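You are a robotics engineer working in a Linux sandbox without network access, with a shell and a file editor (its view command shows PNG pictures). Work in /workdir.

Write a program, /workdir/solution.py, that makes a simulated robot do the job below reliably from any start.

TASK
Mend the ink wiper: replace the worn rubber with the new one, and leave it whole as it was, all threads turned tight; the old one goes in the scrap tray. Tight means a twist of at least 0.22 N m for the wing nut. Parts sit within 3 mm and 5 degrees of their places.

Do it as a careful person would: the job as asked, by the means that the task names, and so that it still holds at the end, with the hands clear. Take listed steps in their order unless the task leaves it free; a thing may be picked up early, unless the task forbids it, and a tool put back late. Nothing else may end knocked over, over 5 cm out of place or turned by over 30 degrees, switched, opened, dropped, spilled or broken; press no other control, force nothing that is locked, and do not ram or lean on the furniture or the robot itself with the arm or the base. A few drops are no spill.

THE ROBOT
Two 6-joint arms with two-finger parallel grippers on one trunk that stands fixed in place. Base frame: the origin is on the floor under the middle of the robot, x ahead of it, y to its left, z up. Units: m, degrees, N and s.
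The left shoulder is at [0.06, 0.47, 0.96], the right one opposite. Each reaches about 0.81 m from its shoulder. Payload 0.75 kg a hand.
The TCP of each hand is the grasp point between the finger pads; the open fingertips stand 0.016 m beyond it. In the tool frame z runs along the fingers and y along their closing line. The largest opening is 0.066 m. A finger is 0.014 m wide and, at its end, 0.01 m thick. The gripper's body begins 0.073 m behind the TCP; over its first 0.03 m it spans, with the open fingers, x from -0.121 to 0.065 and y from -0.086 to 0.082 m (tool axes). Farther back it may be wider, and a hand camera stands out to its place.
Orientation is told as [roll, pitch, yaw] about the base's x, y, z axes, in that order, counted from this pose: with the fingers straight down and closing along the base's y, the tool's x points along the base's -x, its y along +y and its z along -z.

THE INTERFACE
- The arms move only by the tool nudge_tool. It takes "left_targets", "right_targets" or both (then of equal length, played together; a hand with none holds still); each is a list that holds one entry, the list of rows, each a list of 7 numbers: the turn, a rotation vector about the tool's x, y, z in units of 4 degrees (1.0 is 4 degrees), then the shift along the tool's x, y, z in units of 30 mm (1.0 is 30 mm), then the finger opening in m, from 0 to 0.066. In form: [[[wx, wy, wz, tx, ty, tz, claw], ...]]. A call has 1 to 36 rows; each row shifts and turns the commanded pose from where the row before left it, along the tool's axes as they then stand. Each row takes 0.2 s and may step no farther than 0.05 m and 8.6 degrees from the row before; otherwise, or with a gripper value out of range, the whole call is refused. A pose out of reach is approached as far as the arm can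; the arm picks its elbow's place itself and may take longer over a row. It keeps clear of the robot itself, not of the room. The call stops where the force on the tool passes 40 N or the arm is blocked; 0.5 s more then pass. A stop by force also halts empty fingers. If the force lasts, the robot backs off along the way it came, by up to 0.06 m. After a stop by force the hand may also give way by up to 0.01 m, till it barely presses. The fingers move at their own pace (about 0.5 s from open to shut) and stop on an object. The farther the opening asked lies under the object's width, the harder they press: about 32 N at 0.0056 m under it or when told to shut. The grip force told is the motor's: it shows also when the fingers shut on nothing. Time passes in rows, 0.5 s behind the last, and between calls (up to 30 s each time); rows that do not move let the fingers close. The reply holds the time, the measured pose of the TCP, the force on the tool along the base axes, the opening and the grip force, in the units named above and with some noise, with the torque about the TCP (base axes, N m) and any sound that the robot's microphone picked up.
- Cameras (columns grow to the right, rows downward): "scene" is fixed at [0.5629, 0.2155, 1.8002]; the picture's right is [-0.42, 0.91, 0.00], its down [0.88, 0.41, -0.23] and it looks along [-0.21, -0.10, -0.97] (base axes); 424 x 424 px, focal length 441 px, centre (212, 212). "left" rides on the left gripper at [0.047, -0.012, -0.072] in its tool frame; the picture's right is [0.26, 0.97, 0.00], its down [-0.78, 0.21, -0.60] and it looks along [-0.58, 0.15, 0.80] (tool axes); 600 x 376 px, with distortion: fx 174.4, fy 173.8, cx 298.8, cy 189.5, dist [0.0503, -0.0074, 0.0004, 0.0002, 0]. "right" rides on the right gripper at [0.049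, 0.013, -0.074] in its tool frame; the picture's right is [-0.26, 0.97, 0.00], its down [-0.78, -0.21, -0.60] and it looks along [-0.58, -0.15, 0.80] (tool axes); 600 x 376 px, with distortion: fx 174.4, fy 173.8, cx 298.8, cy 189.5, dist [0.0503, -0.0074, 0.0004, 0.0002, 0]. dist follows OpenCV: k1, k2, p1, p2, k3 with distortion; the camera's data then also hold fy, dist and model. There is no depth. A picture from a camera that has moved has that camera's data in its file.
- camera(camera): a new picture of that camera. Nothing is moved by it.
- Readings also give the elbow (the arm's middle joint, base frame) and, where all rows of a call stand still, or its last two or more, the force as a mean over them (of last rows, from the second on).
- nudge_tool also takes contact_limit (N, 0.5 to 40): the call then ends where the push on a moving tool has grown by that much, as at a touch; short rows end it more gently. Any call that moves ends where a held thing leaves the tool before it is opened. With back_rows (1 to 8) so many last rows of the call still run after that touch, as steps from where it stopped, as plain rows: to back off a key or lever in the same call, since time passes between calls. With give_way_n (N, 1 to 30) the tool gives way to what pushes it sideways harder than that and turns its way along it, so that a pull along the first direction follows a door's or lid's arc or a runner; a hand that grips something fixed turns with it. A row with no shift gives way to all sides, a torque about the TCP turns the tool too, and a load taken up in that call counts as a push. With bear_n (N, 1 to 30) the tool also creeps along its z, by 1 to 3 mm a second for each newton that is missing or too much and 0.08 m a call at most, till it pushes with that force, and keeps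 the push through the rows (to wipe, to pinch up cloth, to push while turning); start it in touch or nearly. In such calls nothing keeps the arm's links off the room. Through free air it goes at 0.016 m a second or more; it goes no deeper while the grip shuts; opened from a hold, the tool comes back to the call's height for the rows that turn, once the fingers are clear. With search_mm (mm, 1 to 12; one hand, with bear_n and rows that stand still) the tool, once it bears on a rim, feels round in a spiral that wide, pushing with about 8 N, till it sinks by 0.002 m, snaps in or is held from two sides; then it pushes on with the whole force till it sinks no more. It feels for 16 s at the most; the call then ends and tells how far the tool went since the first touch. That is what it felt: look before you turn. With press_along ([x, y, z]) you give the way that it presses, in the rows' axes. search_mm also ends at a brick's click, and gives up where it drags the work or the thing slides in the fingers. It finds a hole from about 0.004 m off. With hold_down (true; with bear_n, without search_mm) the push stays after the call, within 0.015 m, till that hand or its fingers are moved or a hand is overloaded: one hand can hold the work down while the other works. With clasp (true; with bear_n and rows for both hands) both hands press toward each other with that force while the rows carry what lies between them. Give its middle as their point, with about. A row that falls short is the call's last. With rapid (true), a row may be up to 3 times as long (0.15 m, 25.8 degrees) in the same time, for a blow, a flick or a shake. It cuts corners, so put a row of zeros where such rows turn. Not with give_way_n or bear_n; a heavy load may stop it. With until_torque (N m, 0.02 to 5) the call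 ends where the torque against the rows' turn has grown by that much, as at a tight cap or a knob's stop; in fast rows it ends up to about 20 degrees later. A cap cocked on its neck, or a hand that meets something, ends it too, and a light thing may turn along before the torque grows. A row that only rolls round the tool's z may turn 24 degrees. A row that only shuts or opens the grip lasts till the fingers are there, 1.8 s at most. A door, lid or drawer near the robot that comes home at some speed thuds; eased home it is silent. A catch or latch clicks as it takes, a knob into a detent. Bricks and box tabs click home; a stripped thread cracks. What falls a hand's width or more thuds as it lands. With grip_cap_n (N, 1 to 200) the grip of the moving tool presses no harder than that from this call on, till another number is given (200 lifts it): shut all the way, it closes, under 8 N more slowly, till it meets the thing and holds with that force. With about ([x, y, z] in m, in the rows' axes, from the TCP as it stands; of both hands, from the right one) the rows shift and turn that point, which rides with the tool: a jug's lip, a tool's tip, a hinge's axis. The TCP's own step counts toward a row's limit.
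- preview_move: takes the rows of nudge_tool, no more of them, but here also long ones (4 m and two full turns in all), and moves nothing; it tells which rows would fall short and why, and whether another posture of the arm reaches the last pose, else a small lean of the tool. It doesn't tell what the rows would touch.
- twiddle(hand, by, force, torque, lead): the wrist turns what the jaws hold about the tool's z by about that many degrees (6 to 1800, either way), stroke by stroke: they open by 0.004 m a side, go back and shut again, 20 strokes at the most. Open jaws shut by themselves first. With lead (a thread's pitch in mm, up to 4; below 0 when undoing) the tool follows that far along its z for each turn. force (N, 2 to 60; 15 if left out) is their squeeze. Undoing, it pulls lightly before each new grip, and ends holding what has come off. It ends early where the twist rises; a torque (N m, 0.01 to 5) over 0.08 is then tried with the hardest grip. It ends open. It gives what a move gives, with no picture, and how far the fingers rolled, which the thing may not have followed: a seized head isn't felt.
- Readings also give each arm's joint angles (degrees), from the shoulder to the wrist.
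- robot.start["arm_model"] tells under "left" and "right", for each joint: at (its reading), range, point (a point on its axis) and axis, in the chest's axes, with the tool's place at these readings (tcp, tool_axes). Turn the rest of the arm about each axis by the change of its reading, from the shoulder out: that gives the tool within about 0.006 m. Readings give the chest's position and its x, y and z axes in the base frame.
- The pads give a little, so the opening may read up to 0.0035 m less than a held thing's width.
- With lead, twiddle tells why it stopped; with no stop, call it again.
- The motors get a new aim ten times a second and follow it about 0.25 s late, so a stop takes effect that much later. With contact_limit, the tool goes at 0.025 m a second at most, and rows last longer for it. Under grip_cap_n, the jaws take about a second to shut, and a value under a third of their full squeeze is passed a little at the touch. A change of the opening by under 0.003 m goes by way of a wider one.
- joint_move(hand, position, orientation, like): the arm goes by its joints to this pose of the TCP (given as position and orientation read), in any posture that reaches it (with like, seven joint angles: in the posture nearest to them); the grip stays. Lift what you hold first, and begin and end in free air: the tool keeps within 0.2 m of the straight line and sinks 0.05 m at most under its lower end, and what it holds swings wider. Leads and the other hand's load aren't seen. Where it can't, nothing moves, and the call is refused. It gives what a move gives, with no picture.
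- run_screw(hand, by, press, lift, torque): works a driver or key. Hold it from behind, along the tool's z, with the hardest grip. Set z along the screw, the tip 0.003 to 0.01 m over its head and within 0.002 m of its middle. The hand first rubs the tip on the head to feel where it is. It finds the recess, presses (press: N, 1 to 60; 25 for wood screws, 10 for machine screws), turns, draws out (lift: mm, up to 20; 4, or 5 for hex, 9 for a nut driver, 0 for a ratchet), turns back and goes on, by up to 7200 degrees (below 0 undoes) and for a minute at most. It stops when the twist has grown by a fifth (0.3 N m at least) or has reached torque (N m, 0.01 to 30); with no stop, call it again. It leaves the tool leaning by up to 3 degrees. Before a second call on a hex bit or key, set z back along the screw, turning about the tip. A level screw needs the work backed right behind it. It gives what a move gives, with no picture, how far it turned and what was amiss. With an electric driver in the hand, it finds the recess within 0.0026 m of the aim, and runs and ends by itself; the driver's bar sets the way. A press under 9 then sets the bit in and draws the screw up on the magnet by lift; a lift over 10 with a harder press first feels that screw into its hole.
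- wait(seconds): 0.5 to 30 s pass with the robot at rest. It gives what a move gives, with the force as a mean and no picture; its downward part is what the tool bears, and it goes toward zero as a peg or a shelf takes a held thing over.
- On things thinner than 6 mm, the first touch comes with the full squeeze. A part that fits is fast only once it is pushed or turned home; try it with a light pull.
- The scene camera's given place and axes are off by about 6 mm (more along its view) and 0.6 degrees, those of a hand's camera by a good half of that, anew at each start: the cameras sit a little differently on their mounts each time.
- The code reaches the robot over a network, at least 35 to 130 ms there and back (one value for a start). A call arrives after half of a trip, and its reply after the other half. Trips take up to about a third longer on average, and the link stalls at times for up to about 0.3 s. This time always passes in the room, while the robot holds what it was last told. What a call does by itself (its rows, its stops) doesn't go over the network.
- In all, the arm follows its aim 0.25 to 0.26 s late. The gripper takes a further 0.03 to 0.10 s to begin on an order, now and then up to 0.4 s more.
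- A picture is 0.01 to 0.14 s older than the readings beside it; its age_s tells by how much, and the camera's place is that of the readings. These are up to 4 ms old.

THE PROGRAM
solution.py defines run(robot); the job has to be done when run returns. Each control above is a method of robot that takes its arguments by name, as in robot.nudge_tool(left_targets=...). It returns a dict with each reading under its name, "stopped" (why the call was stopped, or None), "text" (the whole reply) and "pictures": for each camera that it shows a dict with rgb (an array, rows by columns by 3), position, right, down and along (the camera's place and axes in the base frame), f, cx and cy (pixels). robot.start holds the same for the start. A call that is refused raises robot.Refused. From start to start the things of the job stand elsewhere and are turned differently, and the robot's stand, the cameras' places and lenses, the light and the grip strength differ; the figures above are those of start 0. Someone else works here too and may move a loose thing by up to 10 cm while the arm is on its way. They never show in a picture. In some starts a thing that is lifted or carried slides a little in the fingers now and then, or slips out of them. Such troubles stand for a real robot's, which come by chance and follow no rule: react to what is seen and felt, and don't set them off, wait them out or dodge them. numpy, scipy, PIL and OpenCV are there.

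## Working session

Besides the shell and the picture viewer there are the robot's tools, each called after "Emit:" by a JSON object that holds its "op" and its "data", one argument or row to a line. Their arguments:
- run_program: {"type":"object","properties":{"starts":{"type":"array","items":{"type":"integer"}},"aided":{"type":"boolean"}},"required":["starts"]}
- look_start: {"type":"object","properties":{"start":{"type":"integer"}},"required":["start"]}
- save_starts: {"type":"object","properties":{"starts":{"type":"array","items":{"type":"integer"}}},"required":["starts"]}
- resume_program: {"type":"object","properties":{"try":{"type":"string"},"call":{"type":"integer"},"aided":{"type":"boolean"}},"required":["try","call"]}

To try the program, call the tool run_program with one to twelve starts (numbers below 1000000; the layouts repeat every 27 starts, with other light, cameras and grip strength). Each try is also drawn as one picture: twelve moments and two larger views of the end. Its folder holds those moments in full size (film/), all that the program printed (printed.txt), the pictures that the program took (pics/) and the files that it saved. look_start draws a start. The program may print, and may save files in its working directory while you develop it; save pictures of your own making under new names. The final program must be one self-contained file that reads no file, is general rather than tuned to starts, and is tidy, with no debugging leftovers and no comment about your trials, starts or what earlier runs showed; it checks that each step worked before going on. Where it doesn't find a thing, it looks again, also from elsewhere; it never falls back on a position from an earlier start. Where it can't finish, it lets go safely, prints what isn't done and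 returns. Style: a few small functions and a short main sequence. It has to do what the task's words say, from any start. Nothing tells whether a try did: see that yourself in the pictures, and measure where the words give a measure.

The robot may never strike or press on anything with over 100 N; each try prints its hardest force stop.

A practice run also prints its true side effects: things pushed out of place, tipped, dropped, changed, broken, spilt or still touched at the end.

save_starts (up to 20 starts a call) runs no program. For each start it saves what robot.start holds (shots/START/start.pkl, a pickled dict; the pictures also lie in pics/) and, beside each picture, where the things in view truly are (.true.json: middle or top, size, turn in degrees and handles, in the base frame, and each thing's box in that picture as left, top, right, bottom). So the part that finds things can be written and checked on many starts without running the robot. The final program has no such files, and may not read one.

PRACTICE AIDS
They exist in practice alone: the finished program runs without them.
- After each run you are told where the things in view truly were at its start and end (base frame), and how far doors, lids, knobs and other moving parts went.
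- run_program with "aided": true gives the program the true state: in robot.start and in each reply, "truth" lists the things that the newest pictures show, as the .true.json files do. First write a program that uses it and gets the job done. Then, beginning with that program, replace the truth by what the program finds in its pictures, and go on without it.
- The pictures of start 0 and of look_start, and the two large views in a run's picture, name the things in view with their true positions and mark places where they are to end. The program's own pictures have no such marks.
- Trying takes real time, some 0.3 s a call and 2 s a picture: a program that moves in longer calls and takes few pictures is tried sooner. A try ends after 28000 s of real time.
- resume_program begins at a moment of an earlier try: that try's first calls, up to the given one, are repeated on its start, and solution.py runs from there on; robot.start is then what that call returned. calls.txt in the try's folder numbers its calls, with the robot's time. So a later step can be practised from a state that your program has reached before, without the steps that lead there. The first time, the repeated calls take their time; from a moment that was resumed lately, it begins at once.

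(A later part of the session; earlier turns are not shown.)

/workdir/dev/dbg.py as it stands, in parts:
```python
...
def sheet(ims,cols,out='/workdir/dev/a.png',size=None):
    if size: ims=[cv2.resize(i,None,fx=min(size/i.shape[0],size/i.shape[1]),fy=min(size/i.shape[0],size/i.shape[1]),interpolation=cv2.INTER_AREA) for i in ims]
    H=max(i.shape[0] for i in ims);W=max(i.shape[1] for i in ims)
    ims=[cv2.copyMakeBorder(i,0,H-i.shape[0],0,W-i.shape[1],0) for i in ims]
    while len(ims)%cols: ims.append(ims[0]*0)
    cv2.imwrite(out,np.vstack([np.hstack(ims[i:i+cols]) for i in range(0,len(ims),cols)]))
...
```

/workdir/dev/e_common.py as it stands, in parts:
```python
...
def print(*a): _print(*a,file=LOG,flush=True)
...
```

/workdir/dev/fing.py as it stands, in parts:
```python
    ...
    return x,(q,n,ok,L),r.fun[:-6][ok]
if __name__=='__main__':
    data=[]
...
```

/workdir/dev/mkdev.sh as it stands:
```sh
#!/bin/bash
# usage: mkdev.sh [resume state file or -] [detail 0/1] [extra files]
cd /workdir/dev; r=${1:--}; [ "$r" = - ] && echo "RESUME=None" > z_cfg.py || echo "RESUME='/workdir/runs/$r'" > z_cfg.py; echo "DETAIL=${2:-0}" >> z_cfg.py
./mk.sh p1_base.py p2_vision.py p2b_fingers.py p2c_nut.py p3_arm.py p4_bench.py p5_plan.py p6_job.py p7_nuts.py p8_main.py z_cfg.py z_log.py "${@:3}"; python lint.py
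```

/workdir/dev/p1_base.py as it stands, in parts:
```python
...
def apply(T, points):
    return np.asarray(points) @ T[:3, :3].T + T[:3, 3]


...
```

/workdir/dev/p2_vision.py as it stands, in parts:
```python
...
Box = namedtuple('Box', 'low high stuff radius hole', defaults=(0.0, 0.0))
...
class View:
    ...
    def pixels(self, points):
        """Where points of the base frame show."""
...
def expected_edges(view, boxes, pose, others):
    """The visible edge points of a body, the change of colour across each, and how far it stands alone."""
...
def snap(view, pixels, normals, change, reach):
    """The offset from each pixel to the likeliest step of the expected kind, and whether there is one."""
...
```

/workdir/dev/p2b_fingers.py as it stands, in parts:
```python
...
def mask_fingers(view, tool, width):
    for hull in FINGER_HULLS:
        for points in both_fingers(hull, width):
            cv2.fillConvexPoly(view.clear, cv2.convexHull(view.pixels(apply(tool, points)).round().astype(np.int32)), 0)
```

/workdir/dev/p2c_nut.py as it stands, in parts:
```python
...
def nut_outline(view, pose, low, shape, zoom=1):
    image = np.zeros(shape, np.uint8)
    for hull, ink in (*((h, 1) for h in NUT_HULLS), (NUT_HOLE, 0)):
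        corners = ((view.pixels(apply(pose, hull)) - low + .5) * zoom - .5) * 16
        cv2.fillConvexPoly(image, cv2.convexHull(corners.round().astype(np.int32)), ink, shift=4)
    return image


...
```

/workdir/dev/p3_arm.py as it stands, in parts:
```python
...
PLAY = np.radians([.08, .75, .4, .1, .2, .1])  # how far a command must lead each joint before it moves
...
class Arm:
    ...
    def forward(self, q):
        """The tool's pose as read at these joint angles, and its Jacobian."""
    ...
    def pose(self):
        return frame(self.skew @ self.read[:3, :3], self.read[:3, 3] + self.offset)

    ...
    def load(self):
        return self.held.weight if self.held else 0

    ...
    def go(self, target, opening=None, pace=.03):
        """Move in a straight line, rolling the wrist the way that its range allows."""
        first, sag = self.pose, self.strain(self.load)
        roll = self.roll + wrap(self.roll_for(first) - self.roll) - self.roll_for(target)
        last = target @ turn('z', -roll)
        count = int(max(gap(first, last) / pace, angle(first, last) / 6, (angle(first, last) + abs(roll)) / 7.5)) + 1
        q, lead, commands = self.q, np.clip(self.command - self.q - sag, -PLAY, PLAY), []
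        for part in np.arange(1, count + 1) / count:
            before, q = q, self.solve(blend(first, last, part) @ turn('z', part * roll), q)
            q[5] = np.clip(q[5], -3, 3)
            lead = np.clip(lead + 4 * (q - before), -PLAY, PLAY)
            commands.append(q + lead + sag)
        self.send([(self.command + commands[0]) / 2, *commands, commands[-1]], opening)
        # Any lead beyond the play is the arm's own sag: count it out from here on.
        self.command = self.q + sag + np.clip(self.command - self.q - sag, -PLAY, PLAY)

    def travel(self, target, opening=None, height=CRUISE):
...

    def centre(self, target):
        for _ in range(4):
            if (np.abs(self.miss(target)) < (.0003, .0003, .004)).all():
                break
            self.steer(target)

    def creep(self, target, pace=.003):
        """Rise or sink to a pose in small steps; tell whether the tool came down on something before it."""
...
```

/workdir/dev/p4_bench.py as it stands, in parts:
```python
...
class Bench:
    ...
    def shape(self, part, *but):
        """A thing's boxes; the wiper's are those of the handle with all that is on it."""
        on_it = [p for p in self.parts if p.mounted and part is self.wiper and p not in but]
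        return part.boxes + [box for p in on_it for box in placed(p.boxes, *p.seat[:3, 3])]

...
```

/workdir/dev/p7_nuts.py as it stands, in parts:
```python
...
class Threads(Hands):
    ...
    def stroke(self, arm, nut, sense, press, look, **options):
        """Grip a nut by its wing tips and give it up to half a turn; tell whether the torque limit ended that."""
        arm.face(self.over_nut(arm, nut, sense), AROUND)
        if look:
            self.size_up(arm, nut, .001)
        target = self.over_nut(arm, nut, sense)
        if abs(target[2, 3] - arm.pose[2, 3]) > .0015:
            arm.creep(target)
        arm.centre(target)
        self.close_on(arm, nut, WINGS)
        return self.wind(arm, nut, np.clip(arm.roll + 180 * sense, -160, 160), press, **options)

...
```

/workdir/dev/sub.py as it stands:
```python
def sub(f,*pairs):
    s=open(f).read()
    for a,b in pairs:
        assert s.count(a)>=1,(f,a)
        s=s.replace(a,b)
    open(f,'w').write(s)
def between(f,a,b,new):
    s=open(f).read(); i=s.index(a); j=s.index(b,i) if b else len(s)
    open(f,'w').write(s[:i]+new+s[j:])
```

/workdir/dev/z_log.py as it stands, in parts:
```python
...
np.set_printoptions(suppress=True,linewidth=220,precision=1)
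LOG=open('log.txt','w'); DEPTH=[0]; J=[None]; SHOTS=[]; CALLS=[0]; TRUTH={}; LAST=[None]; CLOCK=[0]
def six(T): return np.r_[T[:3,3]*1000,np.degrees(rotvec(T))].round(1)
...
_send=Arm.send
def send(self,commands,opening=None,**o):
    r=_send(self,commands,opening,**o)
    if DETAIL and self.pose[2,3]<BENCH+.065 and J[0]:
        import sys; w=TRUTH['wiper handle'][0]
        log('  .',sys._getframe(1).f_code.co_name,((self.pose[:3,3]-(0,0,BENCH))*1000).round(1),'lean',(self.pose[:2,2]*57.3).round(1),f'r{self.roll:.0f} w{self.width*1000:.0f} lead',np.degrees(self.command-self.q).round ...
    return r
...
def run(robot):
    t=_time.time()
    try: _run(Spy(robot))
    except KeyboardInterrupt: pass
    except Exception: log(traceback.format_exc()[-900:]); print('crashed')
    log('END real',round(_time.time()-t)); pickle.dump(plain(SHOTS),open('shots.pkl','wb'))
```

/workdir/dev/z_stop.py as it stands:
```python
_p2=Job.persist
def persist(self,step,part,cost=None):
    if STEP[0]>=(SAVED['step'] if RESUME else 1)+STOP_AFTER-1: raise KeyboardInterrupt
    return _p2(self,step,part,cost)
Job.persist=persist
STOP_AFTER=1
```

```bash
cd /workdir/runs; grep -v '  \. ' 018_start0/log.txt | sed -n '7,36p' | sed 's/  */ /g' | cut -c1-150;  awk '{c=substr($2,2)+0} c>=70 && c<=104' 018_start0/log.txt | grep '  \. '| sed 's/  */ /g; s/, /,/g; s/ W .*//' | cut -c1-170
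```

```text
 9 c3 survey wiper wing nut0
 9 c4 update wiper [481.9 42. 750. -92. ] 
 9 c4 wiper_leg left g0.8 [ 43.8 -108.5 0. 0. 0. 0. ]
 9 c4 examine wiper
 24 c11 calibrate -> True
 24 c12 locate wiper [ -1.4 -17.7 2.8 -1.2 -2. -1.2] s0.92 n361 k2 d[0.15, 0.15, 0.31]
 27 c14 locate wiper [-0.3 -0.1 0.3 0. -0.1 0.1] s0.95 n309 k2 d[0.19, 0.25, 0.43]
 27 c14 wiper_leg left g0.4 [ 43.3 -98.6 0. 0. 0. 0. ]
 27 c14 take left wiper g0.4
 34 c16 locate wiper [-0.6 2.5 0.9 0.8 0.2 0.3] s0.97 n239 k2 d[0.4, 0.16, 0.35]
 36 c18 locate wiper [ 0. 0.3 -0.3 0.2 0. 0.2] s0.94 n213 k2 d[0.45, 0.13, 0.27]
 44 c27 creep 58.1>34.8 of 36.6 [ 1. -0.5 0.1] tilt1.2
 49 c33 closed w25.2 [-10.2 -0.5 35.3]
 55 c40 creep 35.3>46.8 of 45.3 [0.3 0. 0.1] tilt0.0
 55 c41 regard [ 0.4 0. 0. -0. -0. 0.1] s0.93 n103 k3 d[0.7, 0.14, 0.26] rel [ 0.6 -0.5 11.8 0.2 -0.1 0.1] true 
 58 c42 lay left 
 61 c45 creep 44.5>44.7 of 23.1 TOUCH [-0.6 1.1 0.4] tilt0.8
 61 c45 release lead -0.39 T -0.01 F [0.6, -0.5, -1.5] w 0.0253
 66 c50 creep 43.7>63.0 of 59.7 [-2.2 -0.2 0.2] tilt0.2
 67 c52 locate wiper [-2.9 1.3 0.2 -0.5 0.1 -0.5] s0.95 n236 k2 d[0.45, 0.18, 0.43]
 67 c52 unscrew wing nut0
 67 c52 approach wing nut0 1
 67 c52 examine wing nut0
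 70 c54 locate wiper [ 1.4 -0.2 -2. 0.1 -0.7 -0.3] s0.93 n417 k2 d[0.11, 0.35, 0.64]
 72 c56 locate wiper [ 0.1 -0.1 0.8 0.1 0.8 0.2] s0.94 n225 k2 d[0.22, 0.26, 0.61]
 72 c56 size_up -> [26. 0.] fit z 26.9 s0.77 true [-55.5 0.8 35. 0. ]t0 [54.8 0.5 35. 0. ]t0
 78 c58 locate wiper [0.2 1.4 0.7 0.2 0.1 0.3] s0.62 n127 k4 d[0.17, 0.29, 0.32]
 78 c58 size_up -> [26. -1.1] fit z 25.8 s0.69 true [-55.5 0.8 35. 0. ]t0 [54.8 0.5 35. 0. ]t0
 88 c69 creep 72.0>45.8 of 48.0 [ 1. -0.3 -0.1] tilt1.4
 93 c74 creep 44.6>50.4 of 48.0 [-0.5 0.8 0. ] tilt1.5
 90 c70 . spin [386.6 57.5 44.6] lean [-1.4 0.6] r-134 w46 lead [0.21,0.36,0.95,0.05,-0.35,-0.02] F [-0.4,0.5,2.4]
 90 c71 . steer [387.2 56.8 44.4] lean [-1.2 0.4] r-134 w46 lead [0.21,-1.05,0.45,0.01,0.06,-0.42] F [4.6,-6.3,-2.3]
 91 c72 . steer [387.8 56.4 46.4] lean [-1.2 0.4] r-135 w46 lead [0.18,-1.29,0.32,-0.03,0.08,0.1] F [-0.8,0.6,-4.9]
 92 c73 . steer [387.6 56.8 47.2] lean [-1.3 0.5] r-134 w46 lead [0.17,-1.38,0.09,-0.06,0.26,0.23] F [0.4,0.0,-5.5]
 93 c74 . steer [388.3 56. 50.4] lean [-1.4 0.5] r-134 w46 lead [0.14,-1.45,0.39,-0.15,-0.27,0.26] F [-0.5,-0.4,-5.1]
 94 c75 . steer [387.8 55.5 50.8] lean [-1.5 0.4] r-134 w46 lead [0.17,0.03,0.02,-0.16,0.44,-0.03] F [-1.9,1.4,-0.7]
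 94 c76 . steer [387.1 56.1 51.6] lean [-1.8 0.7] r-134 w46 lead [0.26,-0.04,0.26,0.0,0.05,0.01] F [-4.1,5.3,0.1]
 95 c77 . steer [387.2 56.1 51.7] lean [-1.8 0.8] r-134 w46 lead [0.28,-0.04,0.11,0.08,0.12,-0.04] F [-1.8,1.4,0.4]
 96 c78 . steer [387.3 56.1 51.8] lean [-1.8 0.7] r-134 w46 lead [0.22,0.05,-0.07,-0.08,0.36,-0.1] F [-1.4,1.5,-0.5]
 97 c79 . press [387.8 54.9 53.6] lean [-1.7 0.6] r-134 w46 lead [0.04,0.03,0.32,0.01,-0.2,-0.35] F [-3.8,4.5,-0.6]
 98 c80 . grip [388.1 55.2 53.8] lean [-1.7 0.7] r-134 w33 lead [0.02,0.01,0.4,0.09,-0.34,-0.27] F [-3.6,5.6,0.3]
 99 c81 . press [388.2 55.1 53.6] lean [-1.7 0.8] r-134 w33 lead [0.02,1.77,1.21,-0.3,-0.14,-0.06] F [-2.9,3.5,14.0]
 102 c82 . spin [387.7 54.9 52.6] lean [-1.5 1. ] r45 w33 lead [0.16,1.61,1.32,-0.12,-0.24,0.53] F [-2.4,1.6,14.3]
 103 c83 . press [387.7 55. 52.8] lean [-1.5 1.1] r46 w33 lead [0.02,-0.01,0.06,0.08,-0.12,-0.25] F [-2.8,4.9,-2.1]
 104 c84 . grip [388.4 54.2 53.1] lean [-1.4 0.8] r46 w46 lead [-0.01,0.05,0.01,0.0,0.22,-0.09] F [2.8,-4.2,-0.9]
 106 c85 . spin [388.4 53. 55.1] lean [-1.6 0.7] r-134 w46 lead [-0.01,0.05,0.43,-0.16,-0.19,-0.22] F [-1.5,0.4,0.2]
 109 c87 . steer [387.8 54.1 51.7] lean [-1.9 1.2] r-139 w46 lead [0.17,0.62,0.63,0.03,0.15,-0.41] F [0.1,1.1,1.7]
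 110 c88 . steer [387. 55.2 46.4] lean [-2.2 1.5] r-139 w46 lead [0.21,0.5,0.62,0.1,-0.17,-0.2] F [-1.7,3.3,2.4]
 111 c89 . steer [387.9 54.6 46.7] lean [-2.1 1.4] r-139 w46 lead [0.15,-0.07,0.21,-0.01,-0.4,-0.1] F [-2.1,3.1,0.1]
 112 c90 . press [388. 54.4 46.8] lean [-2.1 1.4] r-139 w46 lead [0.0,-0.03,0.08,0.0,-0.05,-0.01] F [-1.9,3.1,0.5]
 113 c91 . grip [387.9 53.9 47.7] lean [-2.1 1.4] r-139 w32 lead [0.05,-0.01,0.23,0.0,-0.22,-0.15] F [-3.4,5.4,0.4]
 116 c92 . spin [387.4 52.4 47.9] lean [-1.9 1.1] r40 w32 lead [0.16,0.03,0.2,-0.16,0.04,0.56] F [1.6,-0.2,0.4]
 117 c93 . press [387.5 52.4 48.2] lean [-1.9 1.2] r40 w32 lead [0.02,-0.02,0.11,0.08,-0.14,-0.26] F [-4.9,7.1,0.3]
 118 c94 . grip [387.9 51. 48.3] lean [-1.8 1. ] r40 w46 lead [0.07,-0.08,0.25,0.06,0.06,-0.2] F [1.4,-0.3,-0.5]
 120 c95 . spin [388. 50.3 49.2] lean [-1.8 0.8] r-139 w46 lead [0.08,-0.03,0.33,0.03,0.07,-0.61] F [-3.3,5.0,-0.9]
 121 c96 . steer [387.1 53. 50.2] lean [-2.4 1.6] r-140 w46 lead [0.27,-0.04,0.27,0.03,0.1,0.01] F [-1.7,2.0,-0.3]
 122 c97 . steer [387.1 54.3 51.8] lean [-2.7 1.8] r-140 w46 lead [0.2,0.06,0.22,-0.11,-0.19,0.29] F [-1.6,1.3,0.9]
 123 c98 . steer [388.5 52.9 53.3] lean [-2.4 1.7] r-140 w46 lead [0.26,-0.04,0.4,0.13,-0.12,0.02] F [-2.9,5.1,-0.2]
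 124 c99 . steer [387.8 53.3 54.7] lean [-2.7 1.9] r-140 w46 lead [0.24,0.03,0.23,-0.04,0.17,-0.17] F [-4.6,5.7,-0.6]
 124 c100 . press [388.5 52.7 55.8] lean [-2.7 1.9] r-140 w46 lead [-0.02,-0.08,0.38,0.01,-0.3,0.01] F [-3.3,4.8,0.8]
 125 c101 . grip [388.4 52.2 56.1] lean [-2.6 2. ] r-140 w32 lead [0.08,-0.11,0.51,0.16,-0.38,-0.15] F [-3.8,5.9,0.7]
 128 c102 . spin [389.3 52.1 56.5] lean [-2.4 1.7] r40 w32 lead [-0.03,0.0,0.38,0.01,-0.12,0.66] F [1.8,-1.5,2.1]
 129 c103 . press [389.3 52.1 56.6] lean [-2.5 1.6] r40 w32 lead [-0.03,0.06,-0.09,-0.09,0.1,-0.04] F [-3.8,5.7,-1.2]
 130 c104 . grip [390. 50.2 58.2] lean [-2.2 1.5] r40 w46 lead [0.08,0.02,0.32,0.04,0.02,-0.21] F [-2.4,4.3,0.2]
```

```bash
cd /workdir/dev; python - <<'E'
from sub import *
sub('p3_arm.py',("""        # Any lead beyond the play is the arm's own sag: count it out from here on.
        self.command = self.q + sag + np.clip(self.command - self.q - sag, -PLAY, PLAY)
""",""))
sub('p7_nuts.py',("> .0015:\n            arm.creep(target)\n        arm.centre(target)","> .0025:\n            arm.creep(target)\n        arm.centre(target, .0008)"))
sub('p3_arm.py',("    def centre(self, target):","    def centre(self, target, within=.0004):"),("(.0003, .0003, .004)","(within, within, 15 * within)"))
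sub('z_log.py',("    r=_send(self,commands,opening,**o)\n","""    r=_send(self,commands,opening,**o); import sys
    SENDS.append(dict(call=CALLS[0],t=CLOCK[0],by=sys._getframe(1).f_code.co_name,side=self.side,command=self.command,q=self.q,J=self.forward(self.q)[1],F=self.reply[self.side+'_wrist_force'],T=self.reply[self.side+'_torque'],load=self.load,z=self.pose[2,3],held=self.held.name if self.held else ''))
"""),("SHOTS=[];","SHOTS=[]; SENDS=[];"),("open('shots.pkl','wb'))","open('shots.pkl','wb')); pickle.dump(SENDS,open('sends.pkl','wb'))"))
E
./mkdev.sh - 0 z_stop.py; cat > show.py <<'E'
exec(open('/workdir/dev/dbg.py').read())
run=sys.argv[1]; S=pickle.load(open(f'/workdir/runs/{run}/shots.pkl','rb')); ims=[]
pics=sorted(glob.glob(f'/workdir/runs/{run}/pics/*_*.png'))
def B(bs): return [Box(*b) for b in bs]
def getview(s):
    own=[p for p in pics if p.endswith(s['side']+'.png') and not p.split('/')[-1].startswith('000')]
    v=load(own[[x['call'] for x in S if x['side']==s['side']].index(s['call'])]); v.pose=s['tool']@s['mount']; mask_fingers(v,s['tool'],s['width']); return v
if __name__=='__main__' and len(sys.argv)>2:
  for c in map(int,sys.argv[2:]):
    s=[x for x in S if x['call']==c][0]; v=getview(s); im=cv2.resize(np.clip(v.rgb[:,:,::-1],0,255).astype(np.uint8),None,fx=2,fy=2,interpolation=cv2.INTER_CUBIC)
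    for k,(kind,name,boxes,guess,others,vp) in enumerate(s['fits']):
        v.pose=vp; pose=s['found'][k][1] if k<len(s['found']) else guess; boxes=B(boxes); others=[(B(b),p) for b,p in others]
        if name=='wing nut':
            o=nut_outline(v,pose,np.zeros(2),im.shape[:2],2); cv2.drawContours(im,cv2.findContours(o,1,1)[0],-1,(0,255,0),1); continue
        P,n,ch,al=expected_edges(v,boxes,pose,others)
        if not len(P): continue
        uv=v.pixels(apply(pose,P)); off,met=snap(v,uv,n,ch,2)
        for q,m,o in zip(uv,met,off): cv2.circle(im,tuple(np.round(((q+.5)*2-.5)*16).astype(int)),20,(255,0,0) if m and abs(o)<1 else (0,0,255) if m else (255,0,255),-1,cv2.LINE_AA,4)
    im=im[100:,200:1000].copy(); cv2.putText(im,str(c),(5,25),0,.8,(0,255,255),2); ims.append(im)
  sheet(ims,2 if len(ims)>1 else 1)
E
python show.py 018_start0 58 118 && grep -B3 TROUBLE ../runs/018_start3/log.txt | cut -c1-200
```

```text
undefined set()
unused [] []
 216 c170  comes_off -> True [-52.5   2.5  42.2  -0.5  -0.6 156.3] true [-52.3   1.8  52.  158. ]t7 [54.6  0.8 35.   0. ]t0
 219 c173  creep 66.2>73.0 of 72.2  [-0.3 -0.5  0. ] tilt-0.1
 219 c174  regard [-0.  0.  0.  0.  0.  0.] s0.16 n133 k1 rel [-52.9   3.   49.   -0.3  -0.6 156.3] true [-52.3   1.8  59.  158. ]t7 [54.6  0.8 35.   0. ]t0
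 219 c174  TROUBLE the wing nut does not sit in the fingers as it should
```

Emit:
{"op": "run_program", "data": {
  "starts": [0,8,21],
  "aided": true
}}

```text
start 0: the program ran to its end; ended at 263 s after 197 calls; force stops 0; side effects: none; picture: runs/019_start0/film.png
truly, at the start (base frame, m): wiper handle middle [0.492, 0.048, 0.767], turned -92.0 degrees; new rubber middle [0.415, 0.43, 0.771], turned -156.0 degrees; clamp bar middle [0.469, 0.049, 0.772], turned -92.0 degrees; wing nut middle [0.471, 0.104, 0.785], turned -92.0 degrees; wing nut middle [0.467, -0.006, 0.785], turned -92.0 degrees; worn rubber middle [0.458, 0.05, 0.764], turned -92.0 degrees; tray top [0.466, -0.15, 0.754], turned -83.0 degrees; scrap tray middle [0.466, -0.15, 0.765], turned -83.0 degrees; spares board middle [0.417, 0.368, 0.759], turned -93.0 degrees
truly, at the end (base frame, m): wiper handle middle [0.394, 0.006, 0.767], turned -94.0 degrees; new rubber middle [0.415, 0.43, 0.771], turned -156.0 degrees; clamp bar middle [0.37, 0.008, 0.772], turned -94.0 degrees; wing nut middle [0.367, 0.218, 0.759], turned -4.0 degrees; wing nut middle [0.366, -0.047, 0.785], turned -94.0 degrees; worn rubber middle [0.359, 0.009, 0.764], turned -94.0 degrees; tray top [0.466, -0.15, 0.754], turned -83.0 degrees; spares board middle [0.417, 0.368, 0.759], turned -93.0 degrees; cardboard sheet middle [0.425, -0.49, 0.752], turned -90.0 degrees; masking tape wad middle [0.482, -0.465, 0.758], turned -115.0 degrees; foam offcut middle [0.685, 0.344, 0.752]; bottle cap middle [0.604, -0.503, 0.89], turned -162.0 degrees; cloth scrap middle [0.576, 0.508, 0.751]; flowered cloth middle [0.693, 0.411, 0.753]; rubber band middle [0.536, -0.513, 0.752],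 turned -90.0 degrees; cardboard disc middle [0.533, -0.46, 0.751], turned -90.0 degrees
Beginning again: the wing nut does not sit in the fingers as it should

start 8: the program ran to its end; ended at 266 s after 225 calls; force stops 0; side effects: none; picture: runs/019_start8/film.png
truly, at the start (base frame, m): wiper handle middle [0.434, -0.041, 0.767], turned -48.0 degrees; new rubber middle [0.369, 0.295, 0.772], turned 89.0 degrees; clamp bar middle [0.417, -0.057, 0.772], turned -48.0 degrees; wing nut middle [0.38, -0.016, 0.785], turned -48.0 degrees; wing nut middle [0.454, -0.098, 0.785], turned -48.0 degrees; worn rubber middle [0.408, -0.065, 0.764], turned -48.0 degrees; tray top [0.338, -0.272, 0.754], turned -93.0 degrees; scrap tray middle [0.338, -0.272, 0.765], turned -93.0 degrees; spares board middle [0.342, 0.217, 0.759], turned -85.0 degrees; rubber band middle [0.409, -0.431, 0.751], turned -90.0 degrees; cord offcut middle [0.461, -0.432, 0.752]; jar lid middle [0.514, -0.476, 0.813], turned -90.0 degrees; pigment jar middle [0.514, -0.476, 0.784], turned -90.0 degrees; rubber band middle [0.439, -0.5, 0.755], turned -90.0 degrees; rubber band middle [0.438, -0.499, 0.751], turned -90.0 degrees; rubber band middle [0.432, -0.501, 0.752], turned -90.0 degrees
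truly, at the end (base frame, m): wiper handle middle [0.432, -0.041, 0.767], turned -44.0 degrees; new rubber middle [0.369, 0.295, 0.772], turned 89.0 degrees; clamp bar middle [0.416, -0.058, 0.772], turned -44.0 degrees; wing nut middle [0.505, -0.225, 0.759], turned 46.0 degrees; wing nut middle [0.456, -0.096, 0.785], turned -44.0 degrees; worn rubber middle [0.408, -0.067, 0.764], turned -44.0 degrees; tray top [0.338, -0.272, 0.754], turned -93.0 degrees; scrap tray middle [0.338, -0.272, 0.765], turned -93.0 degrees; cord offcut middle [0.461, -0.432, 0.752]; lead connector middle [0.689, -0.289, 0.755], turned 95.0 degrees; jar lid middle [0.514, -0.476, 0.813], turned -90.0 degrees; pigment jar middle [0.514, -0.476, 0.784], turned -90.0 degrees; foam mat middle [0.66, -0.409, 0.752]; rubber band middle [0.565, -0.516, 0.752], turned -90.0 degrees; rubber band middle [0.571, -0.513, 0.751], turned -90.0 degrees; bottle cap middle [0.506, -0.541, 0.785], turned -90.0 degrees
Beginning again: the right arm was stopped: stopped in row 9 (right hand): the held thing left the tool; the commanded pose is now the measured one
Beginning again: the wing nut does not sit in the fingers as it should

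start 21: the program ran to its end; ended at 287 s after 215 calls; force stops 0; side effects: none; picture: runs/019_start21/film.png
truly, at the start (base frame, m): wiper handle middle [0.508, -0.063, 0.767], turned -104.0 degrees; new rubber middle [0.425, 0.225, 0.768], turned -117.0 degrees; clamp bar middle [0.485, -0.057, 0.772], turned -104.0 degrees; wing nut middle [0.498, -0.004, 0.785], turned -104.0 degrees; wing nut middle [0.472, -0.111, 0.785], turned -104.0 degrees; worn rubber middle [0.474, -0.055, 0.764], turned -104.0 degrees; tray top [0.462, -0.297, 0.754], turned -73.0 degrees; spares board middle [0.435, 0.205, 0.759], turned -83.0 degrees; scrap tray middle [0.462, -0.297, 0.765], turned -73.0 degrees; foam offcut middle [0.685, 0.194, 0.752]; rubber band middle [0.508, -0.481, 0.751], turned -90.0 degrees; cloth scrap middle [0.576, 0.358, 0.751]; flowered cloth middle [0.693, 0.261, 0.753]
truly, at the end (base frame, m): wiper handle middle [0.409, -0.017, 0.767], turned -93.0 degrees; new rubber middle [0.425, 0.225, 0.768], turned -117.0 degrees; clamp bar middle [0.385, -0.016, 0.772], turned -93.0 degrees; wing nut middle [0.546, 0.21, 0.759], turned 1.0 degrees; wing nut middle [0.382, -0.071, 0.785], turned -93.0 degrees; worn rubber middle [0.374, -0.015, 0.764], turned -93.0 degrees; tray top [0.462, -0.297, 0.754], turned -73.0 degrees; spares board middle [0.435, 0.205, 0.759], turned -83.0 degrees; flowered cloth middle [0.693, 0.261, 0.753]; cloth scrap middle [0.576, 0.358, 0.751]; foam offcut middle [0.685, 0.194, 0.752]; cardboard sheet middle [0.425, -0.64, 0.752], turned -90.0 degrees; masking tape wad middle [0.482, -0.615, 0.758], turned -115.0 degrees; rubber band middle [0.508, -0.481, 0.751], turned -90.0 degrees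; bottle cap middle [0.604, -0.653, 0.89], turned -162.0 degrees; cardboard disc middle [0.533, -0.61, 0.751], turned -90.0 degrees
Beginning again: the wing nut does not sit in the fingers as it should
```

```bash
cd /workdir/dev; cat > an24.py <<'E'
exec(open('dbg.py').read())
for run in sys.argv[1:]:
    S=pickle.load(open(f'../runs/{run}/sends.pkl','rb'))
    for side in ('left','right'):
        R=[s for s in S if s['side']==side]
        if len(R)<30: continue
        L=np.degrees([s['command']-s['q'] for s in R]); tau=np.array([-s['J'].T@np.r_[s['F'],s['T']] for s in R]); dq=np.degrees(np.diff([s['q'] for s in R],axis=0,prepend=[R[0]['q']]))
        free=np.array([s['by'] in('go','steer') and not s['held']=='wiper' and abs(s['F'][2])<9 for s in R]); low=np.array([s['z']<.83 for s in R])
        print(run,side,len(R))
        for j in range(6):
            A=np.c_[L[low,j],np.ones(low.sum())]; k,c=np.linalg.lstsq(A,tau[low,j],rcond=None)[0]; res=(tau[low,j]-A@(k,c))
            up=free&(dq[:,j]>.15); dn=free&(dq[:,j]<-.15); q=lambda x: np.percentile(x,[10,50,90]).round(2) if len(x) else ''
            print(f'  j{j} K {k*57.3:.0f} zero at {-c/k:.2f} res {res.std()/k:.2f}deg | lead up {q(L[up,j])} dn {q(L[dn,j])} | tau up {q(tau[up,j])} dn {q(tau[dn,j])}')
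E
python an24.py 019_start0 019_start8 019_start21; for r in 0 8 21; do grep -B3 TROUBLE ../runs/019_start$r/log.txt | cut -c1-190; done
```

```text
019_start0 left 168
  j0 K 14 zero at 0.14 res 1.22deg | lead up [-0.34 -0.    0.11] dn [-0.26 -0.15 -0.05] | tau up [-0.27 -0.07  0.35] dn [-0.21 -0.05  0.07]
  j1 K 118 zero at -0.11 res 0.58deg | lead up [-0.1   0.34  0.44] dn [-1.88 -1.19 -0.91] | tau up [-0.53  0.74  1.36] dn [-1.78 -1.3   0.34]
  j2 K 106 zero at 0.61 res 0.62deg | lead up [-0.11  0.43  1.3 ] dn [-0.47 -0.06  0.36] | tau up [-0.61  0.57  3.01] dn [-2.21 -0.79 -0.07]
  j3 K 5 zero at 0.15 res 1.40deg | lead up [-0.58 -0.27  0.17] dn [-0.37 -0.06  0.26] | tau up [-0.15  0.03  0.13] dn [-0.05  0.06  0.12]
  j4 K 31 zero at 0.90 res 1.30deg | lead up [-0.35  0.01  0.37] dn [-0.92 -0.36 -0.13] | tau up [-1.21  0.23  0.6 ] dn [-1.08 -0.22  0.94]
  j5 K 2 zero at 0.06 res 0.84deg | lead up [-0.03  0.2   0.32] dn [-0.38 -0.15  0.61] | tau up [-0.03 -0.02 -0.01] dn [-0.05  0.01  0.03]
019_start8 right 195
  j0 K 5 zero at -0.51 res 3.99deg | lead up [-0.04  0.15  0.29] dn [0.06 0.23 1.74] | tau up [-0.42  0.1   0.5 ] dn [-0.49  0.03  0.08]
  j1 K 113 zero at -0.19 res 0.74deg | lead up [-0.28  0.13  0.85] dn [-1.32 -1.03  0.01] | tau up [-1.62 -0.28  1.41] dn [-2.1  -1.36  0.16]
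  j2 K -8 zero at -3.24 res -12.92deg | lead up [-0.53 -0.2   0.34] dn [-0.92 -0.04  0.69] | tau up [-0.83  0.9   2.08] dn [-3.07 -1.52  1.11]
  j3 K 1 zero at 2.51 res 11.65deg | lead up [-1.42 -0.51  0.14] dn [-0.26  0.2   0.35] | tau up [-0.08 -0.01  0.11] dn [-0.2  -0.03  0.1 ]
  j4 K 109 zero at 0.11 res 0.54deg | lead up [-0.56  0.04  0.38] dn [-0.46 -0.03  0.33] | tau up [-2.29 -0.12  0.6 ] dn [-1.14  0.29  1.09]
  j5 K 3 zero at -0.15 res 0.52deg | lead up [-0.25  0.02  0.26] dn [-0.38 -0.12  0.12] | tau up [-0.02 -0.01  0.03] dn [-0.03  0.    0.02]
019_start21 left 150
  j0 K 35 zero at 0.06 res 0.49deg | lead up [-0.72 -0.08 -0.05] dn [-0.13 -0.08 -0.05] | tau up [0.01 0.17 0.17] dn [-0.2  -0.1   0.06]
  j1 K 130 zero at -0.32 res 0.58deg | lead up [0.23 0.38 0.66] dn [-1.54 -1.32 -1.14] | tau up [-0.96  0.83  1.74] dn [-1.97 -1.57 -0.36]
  j2 K 97 zero at -0.09 res 0.82deg | lead up [-0.04  0.41  0.61] dn [-0.63 -0.35  0.08] | tau up [0.26 1.32 2.  ] dn [-2.39 -0.87  0.37]
  j3 K 13 zero at -0.31 res 0.53deg | lead up [-0.56 -0.51 -0.27] dn [-0.79 -0.23 -0.03] | tau up [-0.1   0.02  0.06] dn [-0.1   0.02  0.09]
  j4 K 90 zero at 0.01 res 0.40deg | lead up [-0.2   0.12  0.34] dn [-0.48 -0.15  0.14] | tau up [-1.    0.3   0.92] dn [-1.53  0.11  0.38]
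  j5 K 2 zero at -0.34 res 0.73deg | lead up [-0.01  0.12  0.45] dn [-0.22 -0.04  0.16] | tau up [-0.01  0.01  0.02] dn [-0.02  0.01  0.03]
019_start21 right 36
  j0 K 88 zero at -0.03 res 0.19deg | lead up [-0.02 -0.02 -0.02] dn [-0.09  0.06  0.21] | tau up [1. 1. 1.] dn [0.08 0.17 0.54]
  j1 K 97 zero at -0.40 res 0.74deg | lead up [-0.18 -0.14 -0.08] dn [-2.07 -1.66 -1.  ] | tau up [-1.    1.1   1.36] dn [-1.93 -1.24  0.08]
  j2 K 49 zero at 1.60 res 1.65deg | lead up [-0.15  1.21  2.21] dn [-0.14  0.29  0.5 ] | tau up [-0.12  0.88  2.88] dn [-2.25 -0.81 -0.31]
  j3 K -3 zero at 1.33 res -2.93deg | lead up [0.1  0.3  0.32] dn [-0.31  0.09  0.22] | tau up [-0.12  0.08  0.11] dn [0.01 0.11 0.19]
  j4 K 83 zero at -0.38 res 0.80deg | lead up [-0.64 -0.19  0.19] dn [-0.78 -0.72 -0.6 ] | tau up [-1.88  0.26  0.84] dn [-1.12 -0.01  1.59]
  j5 K 1 zero at 0.16 res 0.97deg | lead up [0.29 0.32 0.33] dn [-0.43 -0.31 -0.01] | tau up [-0.    0.03  0.03] dn [-0.04 -0.01  0.  ]
 226 c167  comes_off -> True [-53.3   1.3  40.7   1.    0.8 153.4] true [-54.5   0.9  51.  151. ]t9 [54.8 -0.5 35.   0. ]t0
 228 c169  creep 64.9>75.1 of 70.9  [-0.9  1.1  0. ] tilt-0.3
 228 c170  regard [ 0.  0. -0.  0.  0.  0.] s0.05 n41 k1 rel [-52.1   2.3  50.9   0.8   0.4 153.4] true [-53.5   1.   61.  151. ]t9 [54.8 -0.5 35.   0. ]t0
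 228 c170  TROUBLE the wing nut does not sit in the fingers as it should
 131 c104  wind -> False roll 144 z 30.5 w32.2 T-0.04 F[-3.9, -7.8, -0.5]
 136 c108  creep 47.6>53.8 of 52.5  [ 0.7 -0.9  0.2] tilt13.9
 141 c112  STOP stopped in row 9 (right hand): the held thing left the tool; the commanded pose is now the measured one
 141 c112  TROUBLE the right arm was stopped: stopped in row 9 (right hand): the held thing left the tool; the commanded pose is now the measured one
--
 226 c190  comes_off -> True [-55.6  -0.   39.5  -0.5   0.1 167.7] true [-54.2   0.6  49.  169. ]t1 [55.5  0.9 35.   0. ]t0
 230 c193  creep 62.0>69.7 of 68.0  [-0.7  0.4 -0. ] tilt-0.2
 230 c194  regard [ 0. -0. -0.  0.  0.  0.] s0.25 n235 k1 rel [-54.9   0.1  47.2  -0.4   0.4 167.7] true [-53.4   1.3  57.  169. ]t1 [55.5  0.9 35.   0. ]t0
 230 c194  TROUBLE the wing nut does not sit in the fingers as it should
 247 c182  comes_off -> True [-54.5   0.3  42.1   0.7   1.1 166.5] true [-54.8  -0.2  50.  168. ]t1 [55.3 -0.4 35.   0. ]t0
 251 c185  creep 64.3>71.8 of 70.3  [0.  0.1 0. ] tilt0.1
 251 c186  regard [0. 0. 0. 0. 0. 0.] s0.05 n50 k1 rel [-54.4   0.3  49.6   0.8   1.2 166.5] true [-54.8  -0.2  57.  168. ]t1 [55.3 -0.4 35.   0. ]t0
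 251 c186  TROUBLE the wing nut does not sit in the fingers as it should
```

View /workdir/dev/a.png

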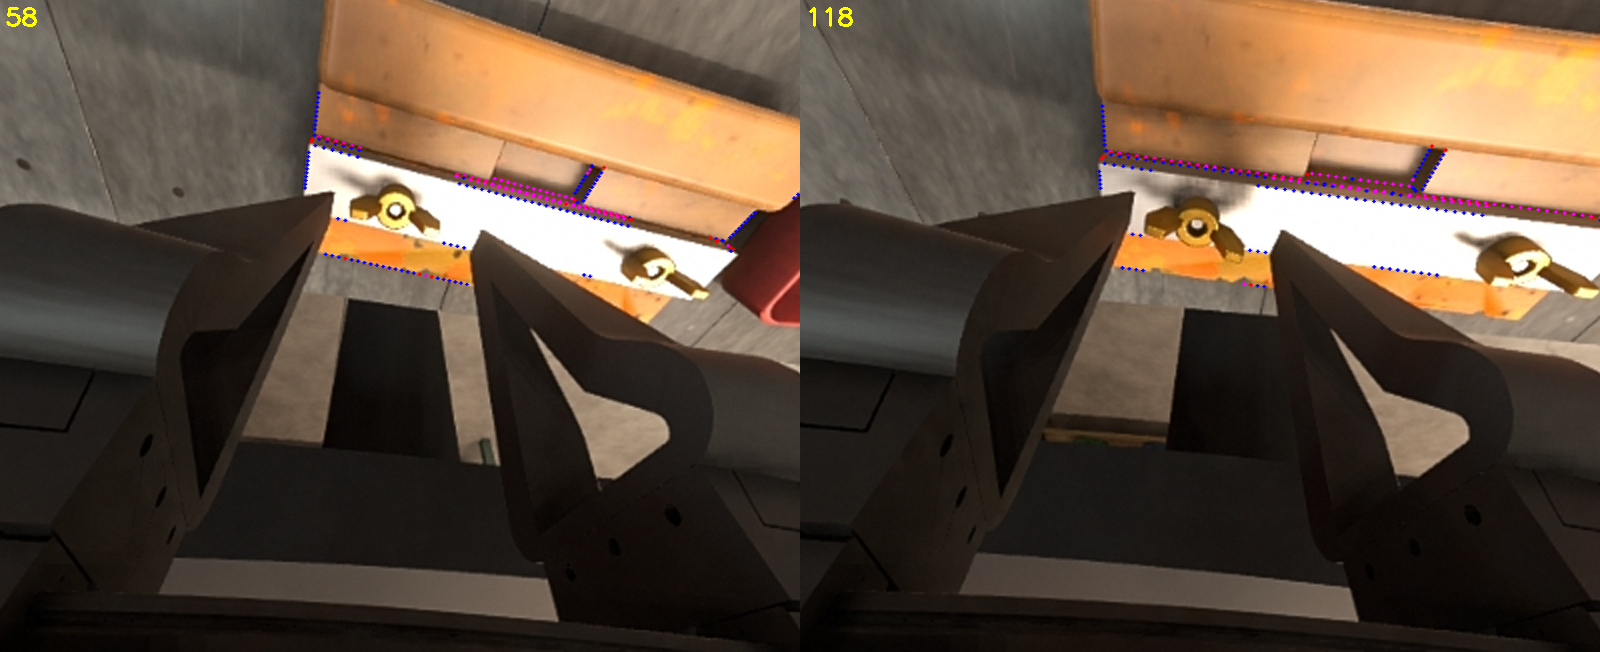

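```bash
cd /workdir/dev; cat > an25.py <<'E'
exec(open('dbg.py').read())
rows=[]
for run,side in (('019_start0','left'),('019_start8','right'),('019_start21','left'),('019_start21','right')):
    R=[s for s in pickle.load(open(f'../runs/{run}/sends.pkl','rb')) if s['side']==side]
    L=np.degrees([s['command']-s['q'] for s in R]); dq=np.degrees(np.diff([s['q'] for s in R],axis=0,prepend=[R[0]['q']])); ims=[]
    for j in (0,1,2,3,4):
        im=np.full((200,330,3),255,np.uint8)
        for y in (-1,0,1): cv2.line(im,(0,100-45*y),(330,100-45*y),(200,200,200))
        for k,s in enumerate(R):
            c=(0,0,255) if dq[k,j]>.12 else (255,0,0) if dq[k,j]<-.12 else (150,150,150); p=(int(k*320/len(R))+5,int(100-45*L[k,j]))
            if s['held'] and s['z']<.81 and s['by']=='spin' or abs(s['F'][2])>9: c=(0,180,0)
            cv2.circle(im,p,3 if s['by']=='go' else 1,c,1 if s['by']=='go' else -1); cv2.circle(im,p,2,c,1)
        cv2.putText(im,f'{run[4:]} {side} j{j}',(3,12),0,.4,(0,0,0)); cv2.rectangle(im,(0,0),(329,199),(0,0,0)); ims.append(im)
    rows+=ims
sheet(rows,5)
E
python an25.py
```

```text
(no output)
```

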